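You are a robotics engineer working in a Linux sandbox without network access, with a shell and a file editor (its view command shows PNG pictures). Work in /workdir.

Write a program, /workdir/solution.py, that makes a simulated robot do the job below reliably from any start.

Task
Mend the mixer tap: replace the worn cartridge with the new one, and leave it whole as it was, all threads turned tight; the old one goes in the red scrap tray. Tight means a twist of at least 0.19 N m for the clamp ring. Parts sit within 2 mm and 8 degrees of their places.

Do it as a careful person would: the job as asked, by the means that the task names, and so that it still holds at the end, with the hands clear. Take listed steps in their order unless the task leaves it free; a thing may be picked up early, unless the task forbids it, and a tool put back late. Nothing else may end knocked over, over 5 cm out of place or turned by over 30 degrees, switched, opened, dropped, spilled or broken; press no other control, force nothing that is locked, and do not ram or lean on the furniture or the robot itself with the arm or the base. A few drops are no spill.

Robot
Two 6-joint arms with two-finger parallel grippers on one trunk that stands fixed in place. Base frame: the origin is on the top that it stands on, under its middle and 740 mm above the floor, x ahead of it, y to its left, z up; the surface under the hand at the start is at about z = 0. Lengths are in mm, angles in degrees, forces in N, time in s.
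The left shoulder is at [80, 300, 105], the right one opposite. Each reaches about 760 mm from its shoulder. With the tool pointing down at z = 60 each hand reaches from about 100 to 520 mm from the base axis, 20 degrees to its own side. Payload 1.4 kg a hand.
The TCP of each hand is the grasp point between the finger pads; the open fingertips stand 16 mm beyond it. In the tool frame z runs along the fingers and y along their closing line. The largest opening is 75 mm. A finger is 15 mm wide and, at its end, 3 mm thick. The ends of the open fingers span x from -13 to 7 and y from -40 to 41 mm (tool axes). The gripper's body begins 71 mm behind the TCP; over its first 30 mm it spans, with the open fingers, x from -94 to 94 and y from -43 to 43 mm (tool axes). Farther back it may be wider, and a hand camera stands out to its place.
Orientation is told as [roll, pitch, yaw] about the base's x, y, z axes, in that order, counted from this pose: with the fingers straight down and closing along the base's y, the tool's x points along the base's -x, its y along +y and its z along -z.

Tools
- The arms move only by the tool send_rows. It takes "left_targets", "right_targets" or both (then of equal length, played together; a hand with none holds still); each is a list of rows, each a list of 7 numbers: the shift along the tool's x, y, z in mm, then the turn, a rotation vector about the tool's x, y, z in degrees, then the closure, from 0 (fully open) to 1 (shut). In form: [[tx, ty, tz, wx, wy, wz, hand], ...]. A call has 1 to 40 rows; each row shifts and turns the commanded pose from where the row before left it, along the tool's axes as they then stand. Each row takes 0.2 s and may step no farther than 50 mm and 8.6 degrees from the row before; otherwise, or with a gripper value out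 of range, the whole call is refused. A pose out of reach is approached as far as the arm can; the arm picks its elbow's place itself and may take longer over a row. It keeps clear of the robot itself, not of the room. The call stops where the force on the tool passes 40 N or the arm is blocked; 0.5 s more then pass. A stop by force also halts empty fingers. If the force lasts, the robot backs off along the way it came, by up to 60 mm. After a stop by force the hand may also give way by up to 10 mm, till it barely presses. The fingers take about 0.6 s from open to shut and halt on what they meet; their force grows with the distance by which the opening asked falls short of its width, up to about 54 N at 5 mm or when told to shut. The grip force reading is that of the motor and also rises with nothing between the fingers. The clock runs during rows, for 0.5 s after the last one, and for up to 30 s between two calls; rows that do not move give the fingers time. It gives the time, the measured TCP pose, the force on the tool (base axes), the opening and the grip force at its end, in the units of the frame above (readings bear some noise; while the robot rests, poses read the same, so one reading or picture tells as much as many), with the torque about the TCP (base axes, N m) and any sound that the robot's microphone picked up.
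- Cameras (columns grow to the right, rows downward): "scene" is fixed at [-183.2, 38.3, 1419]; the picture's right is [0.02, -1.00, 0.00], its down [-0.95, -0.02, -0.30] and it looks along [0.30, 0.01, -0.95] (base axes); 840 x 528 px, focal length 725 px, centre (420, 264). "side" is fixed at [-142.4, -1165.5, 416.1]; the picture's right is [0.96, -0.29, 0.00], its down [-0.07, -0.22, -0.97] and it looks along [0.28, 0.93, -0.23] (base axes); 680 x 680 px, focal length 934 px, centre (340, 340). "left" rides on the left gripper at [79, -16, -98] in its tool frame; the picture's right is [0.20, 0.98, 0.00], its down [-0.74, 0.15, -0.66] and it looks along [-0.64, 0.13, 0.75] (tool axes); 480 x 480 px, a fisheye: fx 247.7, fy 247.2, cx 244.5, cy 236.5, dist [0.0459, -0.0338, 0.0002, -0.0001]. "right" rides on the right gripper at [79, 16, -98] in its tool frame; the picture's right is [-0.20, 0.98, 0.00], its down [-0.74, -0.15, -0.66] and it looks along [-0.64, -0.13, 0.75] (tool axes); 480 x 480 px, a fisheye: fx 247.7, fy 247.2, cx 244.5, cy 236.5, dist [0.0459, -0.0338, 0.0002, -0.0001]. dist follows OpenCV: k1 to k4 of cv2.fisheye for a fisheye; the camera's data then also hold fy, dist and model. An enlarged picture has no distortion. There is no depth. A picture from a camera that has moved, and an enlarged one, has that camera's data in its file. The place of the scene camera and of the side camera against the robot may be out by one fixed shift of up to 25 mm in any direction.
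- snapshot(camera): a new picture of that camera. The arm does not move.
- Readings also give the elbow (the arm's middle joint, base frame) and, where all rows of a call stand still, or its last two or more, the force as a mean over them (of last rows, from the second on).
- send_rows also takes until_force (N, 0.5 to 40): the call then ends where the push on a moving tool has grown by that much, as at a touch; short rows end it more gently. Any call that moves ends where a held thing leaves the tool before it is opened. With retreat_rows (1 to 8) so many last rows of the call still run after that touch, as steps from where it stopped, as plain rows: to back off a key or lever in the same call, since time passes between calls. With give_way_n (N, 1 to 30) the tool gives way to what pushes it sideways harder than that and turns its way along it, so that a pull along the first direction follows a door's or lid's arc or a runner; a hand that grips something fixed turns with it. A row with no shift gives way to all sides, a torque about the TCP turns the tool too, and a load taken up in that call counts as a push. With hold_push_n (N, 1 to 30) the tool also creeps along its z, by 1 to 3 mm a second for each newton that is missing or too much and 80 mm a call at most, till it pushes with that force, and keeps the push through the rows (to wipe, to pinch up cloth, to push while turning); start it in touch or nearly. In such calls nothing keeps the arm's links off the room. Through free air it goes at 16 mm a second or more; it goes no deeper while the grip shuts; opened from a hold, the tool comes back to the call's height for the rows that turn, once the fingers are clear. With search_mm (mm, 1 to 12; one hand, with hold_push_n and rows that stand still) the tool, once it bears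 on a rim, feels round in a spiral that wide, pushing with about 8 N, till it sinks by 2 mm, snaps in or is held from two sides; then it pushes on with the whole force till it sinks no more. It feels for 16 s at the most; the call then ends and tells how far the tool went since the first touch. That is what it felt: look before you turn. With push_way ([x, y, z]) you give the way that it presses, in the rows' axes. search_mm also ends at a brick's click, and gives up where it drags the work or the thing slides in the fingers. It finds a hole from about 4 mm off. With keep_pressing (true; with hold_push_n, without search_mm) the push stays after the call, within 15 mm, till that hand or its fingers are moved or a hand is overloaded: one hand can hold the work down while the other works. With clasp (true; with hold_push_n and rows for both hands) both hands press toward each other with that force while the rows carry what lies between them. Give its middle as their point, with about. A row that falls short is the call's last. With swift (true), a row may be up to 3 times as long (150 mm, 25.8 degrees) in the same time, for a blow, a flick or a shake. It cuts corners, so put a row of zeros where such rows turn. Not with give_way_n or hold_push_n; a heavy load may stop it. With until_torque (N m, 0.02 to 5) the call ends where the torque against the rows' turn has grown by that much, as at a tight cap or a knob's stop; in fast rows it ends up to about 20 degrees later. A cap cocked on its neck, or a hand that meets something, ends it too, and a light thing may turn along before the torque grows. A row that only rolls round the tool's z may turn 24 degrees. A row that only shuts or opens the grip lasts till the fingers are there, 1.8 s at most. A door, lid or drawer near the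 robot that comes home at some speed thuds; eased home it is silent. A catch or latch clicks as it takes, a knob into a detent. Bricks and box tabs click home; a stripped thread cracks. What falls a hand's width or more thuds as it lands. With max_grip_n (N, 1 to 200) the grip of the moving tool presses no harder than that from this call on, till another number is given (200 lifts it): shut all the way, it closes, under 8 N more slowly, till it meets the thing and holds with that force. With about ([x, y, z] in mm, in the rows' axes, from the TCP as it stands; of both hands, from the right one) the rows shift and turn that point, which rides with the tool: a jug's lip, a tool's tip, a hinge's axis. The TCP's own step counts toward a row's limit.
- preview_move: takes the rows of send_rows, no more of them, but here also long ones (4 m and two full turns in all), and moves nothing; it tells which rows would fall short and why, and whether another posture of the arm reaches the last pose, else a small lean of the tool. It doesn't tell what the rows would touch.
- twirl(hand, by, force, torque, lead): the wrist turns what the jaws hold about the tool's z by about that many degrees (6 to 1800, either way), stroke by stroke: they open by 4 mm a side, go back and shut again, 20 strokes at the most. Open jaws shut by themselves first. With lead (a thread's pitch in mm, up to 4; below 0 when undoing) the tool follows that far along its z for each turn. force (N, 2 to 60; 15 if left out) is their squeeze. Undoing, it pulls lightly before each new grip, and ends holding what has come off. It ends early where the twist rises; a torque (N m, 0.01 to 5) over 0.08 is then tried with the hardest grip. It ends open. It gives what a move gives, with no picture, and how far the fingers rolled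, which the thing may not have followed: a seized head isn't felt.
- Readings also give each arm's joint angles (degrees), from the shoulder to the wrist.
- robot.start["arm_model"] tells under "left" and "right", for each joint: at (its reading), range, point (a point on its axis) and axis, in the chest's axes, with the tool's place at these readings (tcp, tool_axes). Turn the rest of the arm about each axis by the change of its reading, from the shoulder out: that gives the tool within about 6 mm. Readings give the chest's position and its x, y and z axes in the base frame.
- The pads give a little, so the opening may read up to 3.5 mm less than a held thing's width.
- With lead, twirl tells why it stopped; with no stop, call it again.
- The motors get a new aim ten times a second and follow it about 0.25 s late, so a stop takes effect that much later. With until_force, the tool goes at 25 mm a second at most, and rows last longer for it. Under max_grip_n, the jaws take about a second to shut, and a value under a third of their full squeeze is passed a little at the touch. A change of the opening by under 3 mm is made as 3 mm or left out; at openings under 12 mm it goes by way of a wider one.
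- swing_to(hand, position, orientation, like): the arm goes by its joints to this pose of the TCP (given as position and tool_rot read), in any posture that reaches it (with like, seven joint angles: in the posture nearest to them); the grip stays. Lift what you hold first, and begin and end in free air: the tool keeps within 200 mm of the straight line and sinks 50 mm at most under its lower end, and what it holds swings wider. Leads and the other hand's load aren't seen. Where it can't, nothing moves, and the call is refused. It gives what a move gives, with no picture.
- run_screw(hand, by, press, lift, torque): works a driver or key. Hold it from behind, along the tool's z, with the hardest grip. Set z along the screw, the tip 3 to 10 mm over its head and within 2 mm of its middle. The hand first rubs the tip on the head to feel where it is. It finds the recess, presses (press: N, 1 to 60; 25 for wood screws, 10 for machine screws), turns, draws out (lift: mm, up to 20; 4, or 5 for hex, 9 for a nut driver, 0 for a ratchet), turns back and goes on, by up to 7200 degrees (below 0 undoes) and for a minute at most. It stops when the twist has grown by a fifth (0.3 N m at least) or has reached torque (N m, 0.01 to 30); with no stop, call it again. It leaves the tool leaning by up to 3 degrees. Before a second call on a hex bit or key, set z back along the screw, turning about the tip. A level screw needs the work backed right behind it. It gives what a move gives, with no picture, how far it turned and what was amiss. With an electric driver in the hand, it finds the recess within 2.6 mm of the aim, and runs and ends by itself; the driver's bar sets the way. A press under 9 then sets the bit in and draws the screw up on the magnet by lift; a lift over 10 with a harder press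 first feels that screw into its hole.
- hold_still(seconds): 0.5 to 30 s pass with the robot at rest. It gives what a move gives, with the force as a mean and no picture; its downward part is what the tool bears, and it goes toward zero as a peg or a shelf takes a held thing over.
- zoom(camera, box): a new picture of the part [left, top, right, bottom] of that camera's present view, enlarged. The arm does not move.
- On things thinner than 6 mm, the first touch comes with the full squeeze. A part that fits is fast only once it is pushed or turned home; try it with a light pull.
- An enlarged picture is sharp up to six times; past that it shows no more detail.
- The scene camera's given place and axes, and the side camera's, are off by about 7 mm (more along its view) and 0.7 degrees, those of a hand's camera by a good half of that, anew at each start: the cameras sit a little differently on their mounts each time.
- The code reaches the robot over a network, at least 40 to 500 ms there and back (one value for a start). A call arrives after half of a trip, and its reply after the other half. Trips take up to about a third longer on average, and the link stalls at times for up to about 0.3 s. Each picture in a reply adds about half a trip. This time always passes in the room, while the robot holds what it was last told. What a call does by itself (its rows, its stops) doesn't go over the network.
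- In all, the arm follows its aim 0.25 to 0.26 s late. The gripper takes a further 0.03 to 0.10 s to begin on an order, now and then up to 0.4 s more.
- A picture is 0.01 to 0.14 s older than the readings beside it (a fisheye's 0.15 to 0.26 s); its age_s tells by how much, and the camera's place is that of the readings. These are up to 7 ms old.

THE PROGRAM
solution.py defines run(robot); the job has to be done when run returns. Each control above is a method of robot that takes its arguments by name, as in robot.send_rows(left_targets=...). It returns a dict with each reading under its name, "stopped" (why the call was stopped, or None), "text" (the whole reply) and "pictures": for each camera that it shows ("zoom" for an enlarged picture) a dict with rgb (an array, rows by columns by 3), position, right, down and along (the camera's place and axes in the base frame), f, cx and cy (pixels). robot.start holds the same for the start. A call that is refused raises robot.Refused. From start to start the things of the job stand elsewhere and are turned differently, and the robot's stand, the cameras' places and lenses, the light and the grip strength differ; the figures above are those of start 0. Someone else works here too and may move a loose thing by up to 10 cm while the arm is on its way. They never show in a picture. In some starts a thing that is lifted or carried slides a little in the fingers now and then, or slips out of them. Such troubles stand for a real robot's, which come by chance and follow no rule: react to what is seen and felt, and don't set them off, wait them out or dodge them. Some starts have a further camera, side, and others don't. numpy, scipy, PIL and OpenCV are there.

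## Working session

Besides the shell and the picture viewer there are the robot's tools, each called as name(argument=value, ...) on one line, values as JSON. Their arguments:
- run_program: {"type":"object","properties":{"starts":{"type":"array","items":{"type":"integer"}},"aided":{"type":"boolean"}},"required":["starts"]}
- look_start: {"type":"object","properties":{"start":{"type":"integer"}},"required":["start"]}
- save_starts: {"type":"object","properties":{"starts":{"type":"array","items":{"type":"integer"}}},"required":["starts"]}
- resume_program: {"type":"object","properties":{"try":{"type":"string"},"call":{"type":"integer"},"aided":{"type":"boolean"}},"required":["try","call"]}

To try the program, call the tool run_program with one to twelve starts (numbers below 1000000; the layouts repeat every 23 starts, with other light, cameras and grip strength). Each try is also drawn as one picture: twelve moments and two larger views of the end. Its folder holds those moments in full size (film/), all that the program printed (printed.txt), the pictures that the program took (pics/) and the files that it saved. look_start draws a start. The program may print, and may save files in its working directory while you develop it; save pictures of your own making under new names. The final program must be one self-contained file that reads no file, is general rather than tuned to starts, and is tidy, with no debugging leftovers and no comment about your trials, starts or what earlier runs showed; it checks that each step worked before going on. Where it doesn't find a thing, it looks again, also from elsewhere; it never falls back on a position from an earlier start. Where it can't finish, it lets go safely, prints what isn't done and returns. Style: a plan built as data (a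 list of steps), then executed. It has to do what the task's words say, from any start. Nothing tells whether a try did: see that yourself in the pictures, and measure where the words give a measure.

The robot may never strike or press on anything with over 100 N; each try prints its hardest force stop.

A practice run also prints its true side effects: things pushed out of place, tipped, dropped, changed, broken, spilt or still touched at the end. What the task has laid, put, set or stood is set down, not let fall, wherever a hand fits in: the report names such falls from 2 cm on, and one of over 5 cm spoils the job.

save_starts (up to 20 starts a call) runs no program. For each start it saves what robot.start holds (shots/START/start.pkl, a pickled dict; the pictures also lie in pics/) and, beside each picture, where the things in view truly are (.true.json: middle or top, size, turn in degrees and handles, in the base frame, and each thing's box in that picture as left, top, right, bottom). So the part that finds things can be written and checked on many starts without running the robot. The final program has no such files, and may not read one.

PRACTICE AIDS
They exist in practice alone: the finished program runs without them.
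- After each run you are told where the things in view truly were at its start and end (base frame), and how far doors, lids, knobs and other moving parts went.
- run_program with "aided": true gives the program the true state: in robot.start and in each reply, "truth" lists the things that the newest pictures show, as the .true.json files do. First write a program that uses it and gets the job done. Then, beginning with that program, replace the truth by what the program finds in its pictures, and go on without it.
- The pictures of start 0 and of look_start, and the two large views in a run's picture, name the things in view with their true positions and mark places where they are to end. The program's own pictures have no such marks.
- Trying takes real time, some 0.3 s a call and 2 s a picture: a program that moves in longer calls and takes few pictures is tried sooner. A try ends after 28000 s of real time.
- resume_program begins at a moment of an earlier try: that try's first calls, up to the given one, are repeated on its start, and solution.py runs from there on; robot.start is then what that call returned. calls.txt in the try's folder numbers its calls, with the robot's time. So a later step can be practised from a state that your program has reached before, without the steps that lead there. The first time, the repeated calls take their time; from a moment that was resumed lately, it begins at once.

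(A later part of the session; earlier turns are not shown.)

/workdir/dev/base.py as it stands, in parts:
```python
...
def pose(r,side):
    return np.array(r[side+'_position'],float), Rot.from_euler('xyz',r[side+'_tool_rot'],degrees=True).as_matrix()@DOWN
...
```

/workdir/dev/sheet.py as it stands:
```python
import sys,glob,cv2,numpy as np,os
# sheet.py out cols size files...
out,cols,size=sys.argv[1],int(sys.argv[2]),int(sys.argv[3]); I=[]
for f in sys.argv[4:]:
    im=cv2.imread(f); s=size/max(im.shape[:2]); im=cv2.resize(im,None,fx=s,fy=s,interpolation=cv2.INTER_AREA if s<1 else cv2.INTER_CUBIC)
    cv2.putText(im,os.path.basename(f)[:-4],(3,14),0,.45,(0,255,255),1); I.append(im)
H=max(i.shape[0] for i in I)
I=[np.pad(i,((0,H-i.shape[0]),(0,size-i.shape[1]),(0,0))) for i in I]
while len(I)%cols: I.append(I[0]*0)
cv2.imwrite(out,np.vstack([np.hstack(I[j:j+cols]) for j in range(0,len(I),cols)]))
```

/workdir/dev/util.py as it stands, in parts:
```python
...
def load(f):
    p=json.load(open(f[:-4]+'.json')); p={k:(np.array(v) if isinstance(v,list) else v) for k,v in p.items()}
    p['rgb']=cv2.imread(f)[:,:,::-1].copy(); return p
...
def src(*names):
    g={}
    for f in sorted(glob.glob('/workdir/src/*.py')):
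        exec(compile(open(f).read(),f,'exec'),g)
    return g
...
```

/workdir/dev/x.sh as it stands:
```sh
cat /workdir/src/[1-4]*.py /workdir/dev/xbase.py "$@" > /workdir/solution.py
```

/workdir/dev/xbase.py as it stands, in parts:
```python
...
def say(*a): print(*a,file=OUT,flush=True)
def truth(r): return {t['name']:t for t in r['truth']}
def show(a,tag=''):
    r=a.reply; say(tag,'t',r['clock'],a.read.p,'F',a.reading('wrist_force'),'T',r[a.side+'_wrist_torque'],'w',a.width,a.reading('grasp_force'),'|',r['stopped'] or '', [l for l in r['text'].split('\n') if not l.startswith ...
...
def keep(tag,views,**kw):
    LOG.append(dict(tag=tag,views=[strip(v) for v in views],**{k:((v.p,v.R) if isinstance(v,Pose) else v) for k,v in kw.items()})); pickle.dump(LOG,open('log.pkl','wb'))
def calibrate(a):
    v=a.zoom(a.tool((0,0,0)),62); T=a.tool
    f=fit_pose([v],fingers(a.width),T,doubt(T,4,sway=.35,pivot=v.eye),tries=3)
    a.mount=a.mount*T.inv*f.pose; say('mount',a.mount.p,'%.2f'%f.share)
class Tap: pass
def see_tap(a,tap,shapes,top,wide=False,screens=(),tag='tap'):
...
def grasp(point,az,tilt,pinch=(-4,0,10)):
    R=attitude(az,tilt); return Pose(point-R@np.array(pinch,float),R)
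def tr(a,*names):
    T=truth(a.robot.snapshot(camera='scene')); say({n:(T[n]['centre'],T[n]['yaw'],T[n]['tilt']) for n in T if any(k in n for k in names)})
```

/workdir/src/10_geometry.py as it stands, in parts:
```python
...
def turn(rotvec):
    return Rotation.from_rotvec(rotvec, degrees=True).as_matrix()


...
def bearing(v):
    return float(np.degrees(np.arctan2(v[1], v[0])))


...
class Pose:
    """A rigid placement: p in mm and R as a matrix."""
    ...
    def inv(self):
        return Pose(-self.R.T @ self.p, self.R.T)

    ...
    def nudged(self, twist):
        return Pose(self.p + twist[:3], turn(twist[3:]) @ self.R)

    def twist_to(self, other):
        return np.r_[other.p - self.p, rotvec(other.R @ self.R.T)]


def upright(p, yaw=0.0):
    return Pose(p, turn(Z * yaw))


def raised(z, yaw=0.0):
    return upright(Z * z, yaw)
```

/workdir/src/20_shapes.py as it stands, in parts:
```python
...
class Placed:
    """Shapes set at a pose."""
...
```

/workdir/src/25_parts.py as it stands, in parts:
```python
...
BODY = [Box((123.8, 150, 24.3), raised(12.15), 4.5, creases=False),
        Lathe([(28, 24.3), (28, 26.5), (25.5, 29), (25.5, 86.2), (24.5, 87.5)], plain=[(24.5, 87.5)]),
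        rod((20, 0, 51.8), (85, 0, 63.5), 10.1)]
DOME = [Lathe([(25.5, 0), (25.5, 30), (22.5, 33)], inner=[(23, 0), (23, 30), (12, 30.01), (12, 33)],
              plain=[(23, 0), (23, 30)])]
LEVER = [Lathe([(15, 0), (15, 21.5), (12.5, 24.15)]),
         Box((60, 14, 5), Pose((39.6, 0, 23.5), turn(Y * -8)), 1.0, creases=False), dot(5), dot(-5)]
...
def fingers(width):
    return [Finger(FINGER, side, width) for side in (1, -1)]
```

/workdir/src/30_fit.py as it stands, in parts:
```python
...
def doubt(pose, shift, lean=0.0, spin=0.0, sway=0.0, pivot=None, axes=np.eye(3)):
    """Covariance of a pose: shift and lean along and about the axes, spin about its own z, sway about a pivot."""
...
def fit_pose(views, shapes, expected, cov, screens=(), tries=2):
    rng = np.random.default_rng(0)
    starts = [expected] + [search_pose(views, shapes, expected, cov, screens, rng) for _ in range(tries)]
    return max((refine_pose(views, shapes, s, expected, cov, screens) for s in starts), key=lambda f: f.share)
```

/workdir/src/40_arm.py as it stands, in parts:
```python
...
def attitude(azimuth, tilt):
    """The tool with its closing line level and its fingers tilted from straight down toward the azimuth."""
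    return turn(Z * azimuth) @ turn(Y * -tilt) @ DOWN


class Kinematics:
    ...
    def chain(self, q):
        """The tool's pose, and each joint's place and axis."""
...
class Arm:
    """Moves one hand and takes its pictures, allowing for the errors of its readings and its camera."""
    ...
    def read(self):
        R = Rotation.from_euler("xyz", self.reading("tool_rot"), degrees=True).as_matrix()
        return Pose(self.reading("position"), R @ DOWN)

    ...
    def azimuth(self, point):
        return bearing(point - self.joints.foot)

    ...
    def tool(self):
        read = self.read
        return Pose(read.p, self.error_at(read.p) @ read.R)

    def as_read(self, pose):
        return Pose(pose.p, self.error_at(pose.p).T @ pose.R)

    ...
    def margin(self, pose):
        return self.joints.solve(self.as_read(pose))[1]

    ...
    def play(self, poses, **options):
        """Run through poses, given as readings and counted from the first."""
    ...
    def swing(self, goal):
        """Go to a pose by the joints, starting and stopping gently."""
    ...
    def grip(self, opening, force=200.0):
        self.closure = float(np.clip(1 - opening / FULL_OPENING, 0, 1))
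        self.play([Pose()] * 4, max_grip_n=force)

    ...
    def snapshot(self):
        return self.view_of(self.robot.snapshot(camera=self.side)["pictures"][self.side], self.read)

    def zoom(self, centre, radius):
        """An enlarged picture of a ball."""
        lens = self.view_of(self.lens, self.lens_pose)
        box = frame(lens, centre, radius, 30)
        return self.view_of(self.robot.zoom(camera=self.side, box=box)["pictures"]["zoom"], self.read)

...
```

View /workdir/runs/009_start21/film.png

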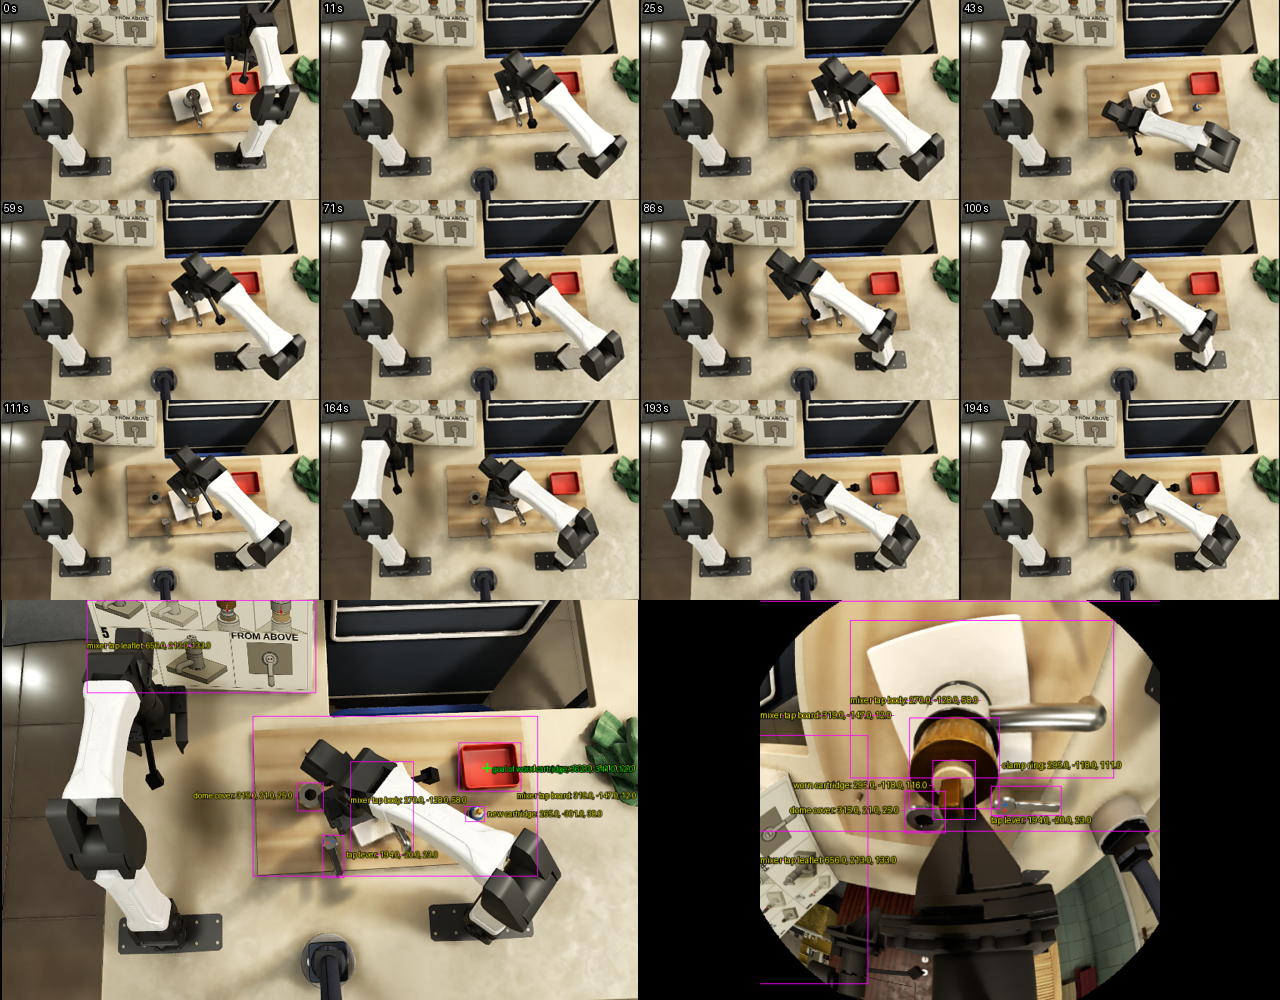

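```bash
cd /workdir; python3 dev/sheet.py v/ring.png 3 480 runs/009_start21/pics/{058,066,072,075,079,084}_zoom.png; cat dev/geofit.py dev/t4.py; cat runs/009_start21/printed.txt | head; ls runs/009_start21
```

```text
from util import *
globals().update(src())
def geofit(make,par,sig,cases,iters=6,reaches=None,verbose=True):
    """cases: dicts(views(list of (view,key)), pose, expected, cov, screens); make(par,key)->shapes"""
    names=list(par); p0=dict(par); par=dict(par)
    for it in range(iters):
        reach=(reaches or [8,6,4,3,3,3,3,3,3,3])[it]
        H=np.diag([1/sig.get(n,2.)**2 for n in names]); g=H@np.array([p0[n]-par[n] for n in names]); back=[]; sh=[]
        for c in cases:
            A=[];B=[];m=[];nz=[]
            for v,key in c['views']:
                shapes=make(par,key); o=Outline(v,shapes,c['pose'],c.get('screens',()),5)
                if not len(o.at): continue
                pitch=max(.6,5/o.scale); miss=o.offsets(reach); ok=np.isfinite(miss)
                def pts(s): return np.concatenate([p for x in s for p,t in Placed([x],c['pose']).edges(v.eye,pitch)])
                base=pts(shapes); G=np.zeros((len(o.at),len(names)))
                for j,n in enumerate(names):
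                    q=dict(par); q[n]+=1e-3; P=pts(make(q,key))
                    if P.shape==base.shape: G[:,j]=((v.pixel(P[o.keep])-o.at)*o.normal).sum(1)/1e-3
                A.append(o.across[ok]);B.append(G[ok]);m.append(miss[ok]);nz.append(np.full(ok.sum(),max(.5,.1*o.scale))); sh.append(np.mean(np.abs(miss)<max(1,.22*o.scale)))
            A,B,m,nz=map(np.concatenate,(A,B,m,nz)); w=.15/(nz**2+(m*2.5/reach)**2)
            W=np.linalg.inv(c['cov']); Haa=A.T@(A*w[:,None])+W; Hab=A.T@(B*w[:,None]); ga=A.T@(m*w)+W@c['pose'].twist_to(c['expected'])
            S=np.linalg.solve(Haa,np.c_[Hab,ga]); H+=B.T@(B*w[:,None])-Hab.T@S[:,:-1]; g+=B.T@(m*w)-Hab.T@S[:,-1]; back.append(S)
        d=np.linalg.solve(H,g)
        for n,x in zip(names,d): par[n]+=x
        for c,S in zip(cases,back): c['pose']=c['pose'].nudged(S[:,-1]-S[:,:-1]@d)
        if verbose: print(it,'share %.3f'%np.mean(sh))
    sd=np.sqrt(np.diag(np.linalg.inv(H)))
    print(', '.join('%s=%.2f(%.2f)'%(n,par[n],s) for n,s in zip(names,sd)))
    return par
def toolpose(r,side): return Pose(r[side+'_position'],Rotation.from_euler('xyz',r[side+'_tool_rot'],degrees=True).as_matrix()@np.diag([-1.,1,-1]))
def in_frame(pic,T):
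    q=dict(pic); q['position']=T.inv(pic['position'])
    for k in ('right','down','along'): q[k]=T.R.T@pic[k]
    return q
from geofit import *
par=dict(L=124,W=150,H=24,off=0,rho=3,fr=28,f1=26,f2=28,R=25.5,bz=87,dz=88,d1=30,d2=33,dr=22,lz=122,l1=22.5,l2=25,lr=12.5,hr=15,
  bx=40,bzz=24.5,bw=14,bt=6,ba=7,bl=60,br=1.5,s0=57,s1=60,sr=10,dot=4.5,dotr=2.8)
def make(p,k):
    dots=[Lathe([(p['dotr'],-.01),(p['dotr'],0)],plain=[(p['dotr'],-.01)],at=Pose((0,s*p['dot'],p['l2']+.02))) for s in (1,-1)]
    return [Box((p['L'],p['W'],p['H']),Pose((p['off'],0,p['H']/2)),p['rho'],False),
     Lathe([(p['fr'],p['H']),(p['fr'],p['f1']),(p['R'],p['f2']),(p['R'],p['bz']),(24.5,p['dz'])],plain=[(24.5,p['dz'])]),
     rod((20,0,p['s0']),(85,0,p['s1']),p['sr']),
     Lathe([(25.5,p['dz']),(25.5,p['dz']+p['d1']),(p['dr'],p['dz']+p['d2'])]),
     Placed([Lathe([(p['hr'],0),(p['hr'],p['l1']),(p['lr'],p['l2'])]),Box((p['bl'],p['bw'],p['bt']),Pose((p['bx'],0,p['bzz']),turn(Y*-p['ba'])),p['br'],False),*dots],raised(p['lz']))]
cases=[]
for s in (1,3,7,8,10,12,15,21):
    L=pickle.load(open(f'runs/007_start{s}/log.pkl','rb'))
    T=toolpose(L[2][2],'right'); v=View(in_frame(L[2][3],T))
    he=fit_pose([v],fingers(75),Pose(),doubt(Pose(),4,sway=.35,pivot=v.eye),tries=3).pose
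    for l in L[4:7]:
        T=toolpose(l[2],'right'); vs=[View(in_frame(p,T*he*T.inv)) for p in l[3]]
        d=l[4]['dome cover']; P=upright([*d['centre'][:2],8],d['yaw']-90)
        scr=[Placed(fingers(75),T)]
        cov=doubt(P,8,spin=3,sway=3,pivot=vs[0].eye)
        f=fit_pose(vs[:1],make(par,0),P,cov,scr); f2=refine_pose(vs,make(par,0),f.pose,P,cov,scr)
        E=P*f2.pose.inv
        print(s,'%.2f %.2f'%(f.share,f2.share),T.twist_to(E*T))
        cases.append(dict(views=[(v,0) for v in vs[1:]],pose=f2.pose,expected=P,cov=cov,screens=scr))
par=geofit(make,par,dict(W=.1,dz=.1,s0=5,s1=5),cases,8,[10,8,6,5,4,3,3,3,3],True)
tile([draw(Outline(v,make(par,w),c['pose'],c['screens'],5),1) for c in cases[0:2]+cases[13:15] for v,w in c['views']],4,'v/a.png')
calls.txt
film
film.png
log.pkl
log.txt
pics
printed.txt
solution.py
```

View /workdir/v/ring.png

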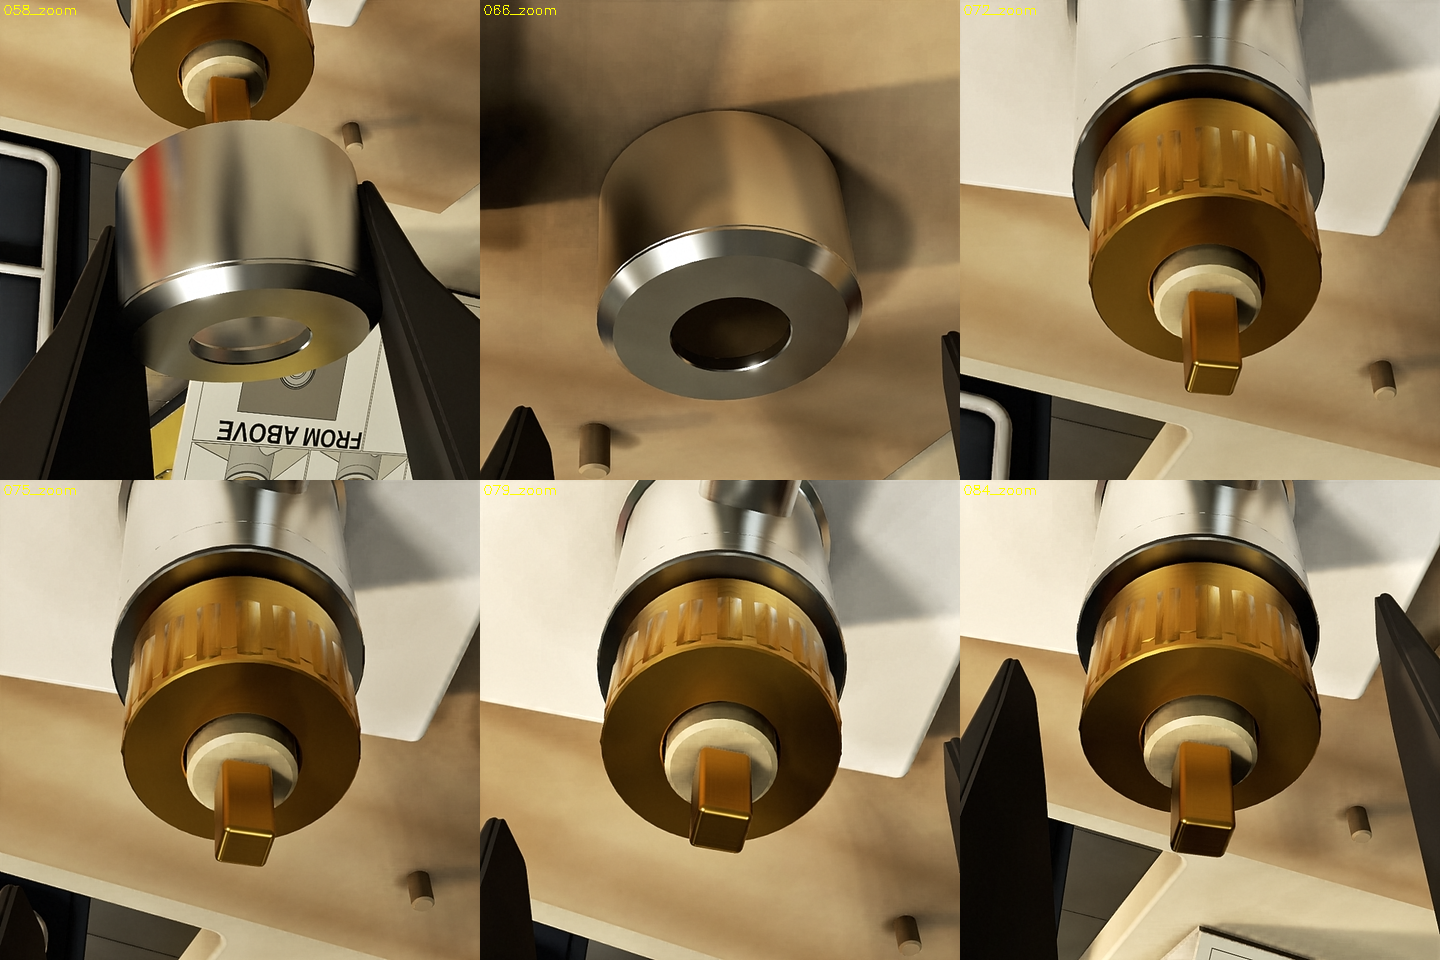

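```bash
cd /workdir; head -1 runs/009_start21/log.txt; cat >> dev/xbase.py <<'EOF'
def resumed(robot,start,side,mount,bias):
    s=pickle.load(open(f'/workdir/shots/{start}/start.pkl','rb'))
    class R: pass
    r=R(); r.start=s; a=Arm(r,side); a.robot=robot; a.reply=robot.start; a.mount=Pose(mount); a.bias=turn(bias); return a
EOF
cat > dev/e6.py <<'EOF'
def run(robot):
    a=resumed(robot,21,'right',MOUNT,[-2.5,1.1,-4.9])
    show(a,'start'); tr(a,'ring','body','worn')
    a.grip(0,30); show(a,'grip')
    for k in range(12):
        p=a.tool; c=Pose(p.p)
        a.play([a.as_read(p),a.as_read(p.nudged(np.r_[0,0,0,0,0,4.]))]); show(a,'turn'); say(a.reply['right_tool_rot'])
        if k%2: tr(a,'ring','body','worn')
EOF
python3 - <<'EOF'
l=open('/workdir/runs/009_start21/log.txt').readline()
m=l[l.index('[')+1:l.index(']')].split()
s=open('/workdir/dev/e6.py').read().replace('MOUNT',str([float(x) for x in m])); open('/workdir/dev/e6.py','w').write(s)
EOF
sh dev/x.sh dev/e6.py
```

```text
mount [-8.1  0.9 -2.1] 0.93
```

resume_program(try="009_start21", call=68, aided=true)

```text
start 21: the program ran to its end; ended at 140 s after 20 calls; force stops 0; side effects: mt ring is still touched; picture: runs/010_start21/film.png
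truly, at the start (base frame, mm): mixer tap body middle [269.0, -124.0, 58.0], turned -76.0 degrees; new cartridge middle [265.0, -301.0, 38.0], turned -18.0 degrees; dome cover middle [296.0, -117.0, 113.0], turned -76.0 degrees; tap lever middle [269.0, -124.0, 146.0], turned -76.0 degrees; scrap top [362.0, -341.0, 12.0], turned -89.0 degrees; red scrap tray middle [362.0, -341.0, 22.0], turned -89.0 degrees; mixer tap board middle [319.0, -147.0, 12.0], turned -89.0 degrees; mixer tap leaflet middle [656.0, 213.0, 133.0], turned -94.0 degrees; green t-shirt middle [361.0, -652.0, 32.0], its own corners (two of the hem, then the upper outer ends) [[365.0, -731.0, 1.0], [357.0, -659.0, 1.0], [459.0, -603.0, 1.0], [284.0, -707.0, 1.0]], the middle of its top edge [383.0, -568.0, 5.0], 20% lying open
truly, at the end (base frame, mm): mixer tap body middle [269.0, -124.0, 58.0], turned -76.0 degrees; new cartridge middle [265.0, -301.0, 38.0], turned -18.0 degrees; clamp ring middle [296.0, -117.0, 111.0], turned -31.0 degrees; dome cover middle [315.0, 21.0, 25.0], turned -76.0 degrees; tap lever middle [194.0, -20.0, 23.0], turned -76.0 degrees; worn cartridge middle [296.0, -117.0, 116.0], turned -76.0 degrees; scrap top [362.0, -341.0, 12.0], turned -89.0 degrees; mixer tap board middle [319.0, -147.0, 12.0], turned -89.0 degrees; red scrap tray middle [362.0, -341.0, 22.0], turned -89.0 degrees; mixer tap leaflet middle [656.0, 213.0, 133.0], turned -94.0 degrees
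```

```bash
cd /workdir; cat runs/010_start21/log.txt | cut -c1-260
```

```text
start t 124.5 [ 298.8 -112.2  114. ] F [ 1.9  0.6 -0.1] T [-0.02, -0.01, 0.01] w 74.9 0.0 |  []
{'mixer tap body': ([269.0, -124.0, 58.0], -76.0, 0), 'clamp ring': ([296.0, -117.0, 111.0], -76.0, 0), 'worn cartridge': ([296.0, -117.0, 116.0], -76.0, 0)}
grip t 127.4 [ 298.1 -111.5  114.2] F [ 0.8 -0.4  0.1] T [-0.02, 0.01, 0.0] w 42.9 29.6 |  []
turn t 128.3 [ 297.7 -111.1  114.2] F [-0.2  2.1 -0.3] T [-0.19, -0.05, -0.36] w 42.9 29.3 |  []
[2.6, -1.5, 43.8]
turn t 129.2 [ 297.8 -110.7  114.1] F [-0.2  1.   1.3] T [-0.22, -0.16, -0.34] w 42.9 29.6 |  []
[2.7, -1.7, 47.3]
{'mixer tap body': ([269.0, -124.0, 58.0], -76.0, 0), 'clamp ring': ([296.0, -117.0, 111.0], -73.0, 0), 'worn cartridge': ([296.0, -117.0, 116.0], -76.0, 0)}
turn t 130.3 [ 298.  -110.2  114.1] F [-1.3  0.8  0.7] T [-0.14, -0.13, -0.4] w 42.9 29.7 |  []
[2.8, -1.8, 51.5]
turn t 131.2 [ 297.7 -109.7  114.2] F [-0.5  1.3 -0.1] T [-0.17, -0.2, -0.31] w 42.9 29.9 |  []
[2.7, -2.0, 55.8]
{'mixer tap body': ([269.0, -124.0, 58.0], -76.0, 0), 'clamp ring': ([296.0, -117.0, 111.0], -64.0, 0), 'worn cartridge': ([296.0, -117.0, 116.0], -76.0, 0)}
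turn t 132.3 [ 297.9 -109.6  114.2] F [-0.6  1.   0.4] T [-0.21, -0.36, -0.25] w 42.9 30.1 |  []
[2.6, -2.1, 60.0]
turn t 133.2 [ 298.2 -109.8  114.1] F [-1.7  2.   0.5] T [-0.33, -0.35, -0.17] w 42.9 29.8 |  []
[2.5, -2.3, 64.3]
{'mixer tap body': ([269.0, -124.0, 58.0], -76.0, 0), 'clamp ring': ([296.0, -117.0, 111.0], -56.0, 0), 'worn cartridge': ([296.0, -117.0, 116.0], -76.0, 0)}
turn t 134.3 [ 298.1 -109.1  114. ] F [ 0.9  1.8 -0.1] T [-0.14, -0.15, -0.12] w 42.9 29.6 |  []
[2.2, -2.5, 68.9]
turn t 135.2 [ 298.3 -109.   114. ] F [1.3 2.6 0.3] T [-0.12, -0.26, -0.09] w 42.9 29.7 |  []
[2.1, -2.8, 73.4]
{'mixer tap body': ([269.0, -124.0, 58.0], -76.0, 0), 'clamp ring': ([296.0, -117.0, 111.0], -47.0, 0)}
turn t 136.3 [ 298.1 -108.2  114. ] F [1.9 3.8 2.2] T [-0.15, 0.1, -0.1] w 42.9 29.8 |  []
[1.8, -3.0, 77.5]
turn t 137.2 [ 298.  -108.2  114. ] F [0.1 1.  0.4] T [-0.04, 0.01, -0.08] w 42.9 29.9 |  []
[1.6, -3.2, 81.6]
{'mixer tap body': ([269.0, -124.0, 58.0], -76.0, 0), 'clamp ring': ([296.0, -117.0, 111.0], -39.0, 0)}
turn t 138.4 [ 297.9 -107.7  114.1] F [2.2 4.8 1.8] T [-0.07, 0.09, -0.08] w 42.9 29.9 |  []
[1.5, -3.5, 85.6]
turn t 139.3 [ 297.6 -107.6  114.2] F [1.4 2.8 1.7] T [-0.08, -0.05, -0.11] w 42.9 29.8 |  []
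[1.5, -3.4, 89.8]
{'mixer tap body': ([269.0, -124.0, 58.0], -76.0, 0), 'clamp ring': ([296.0, -117.0, 111.0], -31.0, 0)}
```

```bash
cd /workdir; cat > dev/t5.py <<'EOF'
from util import *
globals().update(src())
s=pickle.load(open('shots/21/start.pkl','rb')); k=Kinematics(s,'right')
print(k.tool.inv(k.points)); print(k.axes@k.tool.R); print(k.limits); print(k.rest)
print(k.tool.p, s['right_position'])
print(s.keys())
EOF
python3 dev/t5.py
cat > dev/e7.py <<'EOF'
def run(robot):
    T=truth(robot.start); d=T['dome cover']; tap=Tap(); tap.yaw=d['yaw']-90; tap.pose=upright([*d['centre'][:2],8],tap.yaw)
    a=Arm(robot,'right'); az=a.azimuth(tap.pose.p)
    calibrate(a)
    a.swing(Pose([330,-290,215],attitude(0,25)))
    full=[*BODY,Placed(DOME,raised(88)),Placed(LEVER,raised(122))]
    a.swing(grasp(tap.pose((0,0,180)),az,20))
    see_tap(a,tap,full,130,True)
    rng=np.random.default_rng(1); n=0
    while n<16:
        R=attitude(az+rng.uniform(-30,30),rng.uniform(0,35))@turn(Z*rng.uniform(-70,70))
        g=Pose(tap.pose((0,0,rng.uniform(178,200)))+R@np.array([rng.uniform(-10,40),rng.uniform(-20,20),0])*(1,1,0),R)
        if a.margin(g)<3: continue
        n+=1
        a.swing(g); vs=[a.snapshot()]; scr=[a.fingers()]
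        f=fit_pose(vs,full,tap.pose,doubt(tap.pose,6,spin=2,sway=2,pivot=a.tool.p),scr)
        vs.append(a.zoom(f.pose((0,0,110)),55))
        f=fit_pose(vs,full,f.pose,doubt(f.pose,1.5,sway=.5,pivot=a.tool.p),scr,tries=1)
        keep('s',[],rel=a.tool.inv*f.pose,read=a.read,q=a.reply['right_joint angles'],share=f.share,cov=f.cov,tool=a.tool,true=upright([*d['centre'][:2],8],tap.yaw))
        say(n,f.share)
EOF
sh dev/x.sh dev/e7.py
```

```text
[[ 335.63    2.31   65.02]
 [ 316.85    2.54   23.55]
 [ 207.14    3.73 -216.62]
 [ -43.96    0.78 -240.32]
 [ -83.47   -0.53 -166.37]
 [ -44.01   -0.06 -131.07]]
[[ 0.03  0.01 -1.  ]
 [-0.01  1.    0.01]
 [-0.01  1.    0.01]
 [-0.01  1.    0.01]
 [ 1.    0.01  0.  ]
 [-0.   -0.    1.  ]]
[[-148.  173.]
 [ -88.  118.]
 [   2.  175.]
 [ -88.   88.]
 [   2.  178.]
 [-118.  118.]]
[ 0.48 26.27 73.8  81.64 89.39 -0.73]
[ 397.6 -295.9  119.2] [397.4, -295.9, 119.2]
dict_keys(['stopped', 'text', 'clock', 'left_position', 'left_tool_rot', 'left_wrist_force', 'left_wrist_torque', 'left_grip_width', 'left_grasp_force', 'left_joint angles', 'left_elbow', 'right_position', 'right_tool_rot', 'right_wrist_force', 'right_wrist_torque', 'right_grip_width', 'right_grasp_force', 'right_joint angles', 'right_elbow', 'chest position', 'chest axes', 'pictures', 'arm_model'])
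```

run_program(starts=[21,3,10], aided=true)

```text
start 21: the program ran to its end; ended at 119 s after 53 calls; force stops 0; side effects: none; picture: runs/011_start21/film.png
truly, at the start (base frame, mm): mixer tap body middle [269.0, -124.0, 58.0], turned -76.0 degrees; new cartridge middle [265.0, -301.0, 38.0], turned -18.0 degrees; dome cover middle [296.0, -117.0, 113.0], turned -76.0 degrees; tap lever middle [269.0, -124.0, 146.0], turned -76.0 degrees; scrap top [362.0, -341.0, 12.0], turned -89.0 degrees; red scrap tray middle [362.0, -341.0, 22.0], turned -89.0 degrees; mixer tap board middle [319.0, -147.0, 12.0], turned -89.0 degrees; mixer tap leaflet middle [656.0, 213.0, 133.0], turned -94.0 degrees; green t-shirt middle [361.0, -652.0, 32.0], its own corners (two of the hem, then the upper outer ends) [[365.0, -731.0, 1.0], [357.0, -659.0, 1.0], [459.0, -603.0, 1.0], [284.0, -707.0, 1.0]], the middle of its top edge [383.0, -568.0, 5.0], 20% lying open
truly, at the end (base frame, mm): mixer tap body middle [269.0, -124.0, 58.0], turned -76.0 degrees; new cartridge middle [265.0, -301.0, 38.0], turned -18.0 degrees; dome cover middle [296.0, -117.0, 113.0], turned -76.0 degrees; tap lever middle [269.0, -124.0, 146.0], turned -76.0 degrees; scrap top [362.0, -341.0, 12.0], turned -89.0 degrees; mixer tap board middle [319.0, -147.0, 12.0], turned -89.0 degrees; mixer tap leaflet middle [656.0, 213.0, 133.0], turned -94.0 degrees; red scrap tray middle [362.0, -341.0, 22.0], turned -89.0 degrees

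start 3: the program ran to its end; ended at 111 s after 53 calls; force stops 0; side effects: none; picture: runs/011_start3/film.png
truly, at the start (base frame, mm): mixer tap body middle [234.0, -146.0, 58.0], turned -60.0 degrees; new cartridge middle [260.0, -344.0, 38.0], turned 84.0 degrees; dome cover middle [257.0, -132.0, 113.0], turned -60.0 degrees; tap lever middle [234.0, -146.0, 146.0], turned -60.0 degrees; scrap top [371.0, -378.0, 12.0], turned -83.0 degrees; red scrap tray middle [371.0, -378.0, 22.0], turned -83.0 degrees; mixer tap board middle [309.0, -189.0, 12.0], turned -83.0 degrees; mixer tap leaflet middle [607.0, 167.0, 133.0], turned -89.0 degrees; green t-shirt middle [361.0, -702.0, 32.0], its own corners (two of the hem, then the upper outer ends) [[365.0, -781.0, 1.0], [357.0, -709.0, 1.0], [459.0, -653.0, 1.0], [284.0, -757.0, 1.0]], the middle of its top edge [383.0, -618.0, 5.0], 20% lying open
truly, at the end (base frame, mm): mixer tap body middle [234.0, -146.0, 58.0], turned -60.0 degrees; new cartridge middle [260.0, -344.0, 38.0], turned 84.0 degrees; dome cover middle [257.0, -132.0, 113.0], turned -60.0 degrees; tap lever middle [234.0, -146.0, 146.0], turned -60.0 degrees; scrap top [371.0, -378.0, 12.0], turned -83.0 degrees; mixer tap board middle [309.0, -189.0, 12.0], turned -83.0 degrees; mixer tap leaflet middle [607.0, 167.0, 133.0], turned -89.0 degrees; red scrap tray middle [371.0, -378.0, 22.0], turned -83.0 degrees

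start 10: the program ran to its end; ended at 128 s after 53 calls; force stops 0; side effects: none; picture: runs/011_start10/film.png
truly, at the start (base frame, mm): mixer tap body middle [291.0, -182.0, 58.0], turned -56.0 degrees; new cartridge middle [226.0, -429.0, 38.0], turned 4.0 degrees; dome cover middle [314.0, -167.0, 113.0], turned -56.0 degrees; tap lever middle [291.0, -182.0, 146.0], turned -56.0 degrees; scrap top [352.0, -405.0, 12.0], turned -91.0 degrees; red scrap tray middle [352.0, -405.0, 22.0], turned -91.0 degrees; mixer tap board middle [314.0, -210.0, 12.0], turned -91.0 degrees; mixer tap leaflet middle [629.0, 159.0, 133.0], turned -95.0 degrees; green t-shirt middle [361.0, -702.0, 32.0], its own corners (two of the hem, then the upper outer ends) [[365.0, -781.0, 1.0], [357.0, -709.0, 1.0], [459.0, -653.0, 1.0], [284.0, -757.0, 1.0]], the middle of its top edge [383.0, -618.0, 5.0], 20% lying open
truly, at the end (base frame, mm): mixer tap body middle [291.0, -182.0, 58.0], turned -56.0 degrees; new cartridge middle [226.0, -429.0, 38.0], turned 4.0 degrees; dome cover middle [314.0, -167.0, 113.0], turned -56.0 degrees; tap lever middle [291.0, -182.0, 146.0], turned -56.0 degrees; scrap top [352.0, -405.0, 12.0], turned -91.0 degrees; mixer tap board middle [314.0, -210.0, 12.0], turned -91.0 degrees; mixer tap leaflet middle [629.0, 159.0, 133.0], turned -95.0 degrees; red scrap tray middle [352.0, -405.0, 22.0], turned -91.0 degrees
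```

```bash
cd /workdir; cat > dev/t6.py <<'EOF'
from util import *
globals().update(src())
from scipy.optimize import least_squares
for s in (21,3,10):
    st=pickle.load(open(f'shots/{s}/start.pkl','rb')); k=Kinematics(st,'right')
    L=[l for l in pickle.load(open(f'runs/011_start{s}/log.pkl','rb')) if l['tag']=='s']
    print(s,np.array([l['share'] for l in L]))
    L=[l for l in L if l['share']>.6]
    q=[np.array(l['q'])[k.JOINTS] for l in L]; rd=[Pose(*l['read']) for l in L]; rel=[Pose(*l['rel']) for l in L]; true=Pose(*L[0]['true'])
    print(' chain-read',np.abs([k.chain(a)[0].twist_to(b) for a,b in zip(q,rd)]).max(0))
    def res(x,mode):
        out=[]; tap=true.nudged(np.r_[x[6:9],0,0,x[9]])*raised(120)
        for a,r,e in zip(q,rd,rel):
            if mode==0: P=turn(Z*bearing(r.p-k.foot)); T=Pose(r.p,P@turn(x[:3])@P.T@r.R)
            else: T=k.chain(a+x[:6])[0]*k.chain(a)[0].inv*r
            if mode==2: T=T*Pose(x[10:13],turn(x[13:16]))
            out.append(tap.twist_to(T*e*raised(120)))
        return np.array(out)
    for mode in (0,1,2):
        f=least_squares(lambda x:np.r_[(res(x,mode)/[.5,.5,.5,.3,.3,.3]).ravel(),x/np.r_[[3]*6,10,10,10,5,1,1,1,.5,.5,.5]],np.zeros(16),loss='soft_l1')
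        r=res(f.x,mode); print(' mode',mode,'rms',r.std(0),'x',f.x)
    if s==21: print(r)
EOF
python3 dev/t6.py
```

```text
21 [0.87 0.91 0.9  0.87 0.9  0.85 0.88 0.86 0.85 0.9  0.9  0.88 0.87 0.86 0.92 0.88]
 chain-read [0.62 0.4  0.64 0.12 0.12 0.09]
 mode 0 rms [1.56 2.93 1.18 0.75 0.78 0.16] x [-0.69  1.16 -0.58 -0.   -0.   -0.    1.77  5.58  1.34  4.75  0.    0.    0.    0.    0.    0.  ]
 mode 1 rms [0.69 0.95 0.42 0.09 0.1  0.18] x [ 0.16 -0.64  1.55  0.18  2.41  5.56 -1.3  -0.54 -3.5  -0.45  0.    0.    0.    0.    0.    0.  ]
 mode 2 rms [0.29 0.32 0.28 0.06 0.08 0.18] x [-0.02 -0.2   0.29  1.03  2.22  5.43 -2.2  -1.09  2.68 -0.47  1.4   0.66 -3.2   0.19 -0.05 -0.04]
[[ 0.08  0.45  0.33  0.06 -0.11 -0.13]
 [-0.08 -0.5  -0.19  0.07  0.12 -0.17]
 [ 0.16  0.26 -0.05  0.04 -0.07 -0.09]
 [ 0.02 -0.11  0.29  0.05  0.07  0.12]
 [ 0.16 -0.03 -0.15  0.15  0.03  0.05]
 [-0.4   0.39  0.36  0.05 -0.03  0.3 ]
 [-0.19  0.09 -0.18  0.1   0.16 -0.07]
 [ 0.74 -0.33  0.4   0.04 -0.01 -0.17]
 [-0.11 -0.07 -0.05 -0.05 -0.    0.05]
 [-0.48  0.8  -0.09  0.09  0.14  0.3 ]
 [ 0.07 -0.01 -0.52 -0.1   0.06 -0.09]
 [-0.23 -0.23  0.12  0.03 -0.06  0.19]
 [ 0.03  0.06 -0.03 -0.05  0.   -0.07]
 [-0.01  0.05 -0.44 -0.01  0.11 -0.23]
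 [-0.01 -0.23  0.37  0.06 -0.03  0.35]
 [ 0.45 -0.26 -0.15  0.04  0.07 -0.11]]
3 [0.85 0.85 0.85 0.86 0.86 0.86 0.83 0.85 0.85 0.86 0.84 0.87 0.87 0.84 0.86 0.87]
 chain-read [0.41 0.47 0.42 0.1  0.1  0.07]
 mode 0 rms [0.79 1.75 1.33 0.27 0.25 0.2 ] x [-0.13  1.87  0.46  0.    0.    0.    2.85  6.76  2.26  2.38  0.    0.    0.    0.    0.    0.  ]
 mode 1 rms [0.53 0.98 0.43 0.08 0.11 0.21] x [-0.08 -0.09 -0.62  2.59  0.74  1.83 -2.88 -0.47  3.68 -0.1   0.    0.    0.    0.    0.    0.  ]
 mode 2 rms [0.2  0.26 0.3  0.08 0.08 0.2 ] x [-0.42  0.04 -0.57  2.32  0.6   1.39 -2.98 -1.34  6.02  0.12  1.    0.92 -3.37 -0.01  0.11 -0.1 ]
10 [0.86 0.85 0.85 0.83 0.85 0.83 0.86 0.85 0.86 0.88 0.86 0.81 0.86 0.86 0.85 0.84]
 chain-read [0.44 0.51 0.53 0.08 0.09 0.08]
 mode 0 rms [0.62 1.48 1.57 0.23 0.15 0.2 ] x [ 0.44  2.05  0.64 -0.   -0.   -0.    2.65  3.45  1.86  0.56  0.    0.    0.    0.    0.    0.  ]
 mode 1 rms [0.61 1.04 0.44 0.04 0.09 0.18] x [-0.44 -0.27  1.57  0.77 -0.71 -0.61 -4.53 -0.94 -5.46  0.29  0.    0.    0.    0.    0.    0.  ]
 mode 2 rms [0.21 0.31 0.27 0.06 0.06 0.17] x [-0.65  0.02  0.06  1.93 -0.86 -0.73 -6.16 -1.46  2.96  0.35  1.16  0.96 -3.56  0.1   0.07 -0.16]
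```

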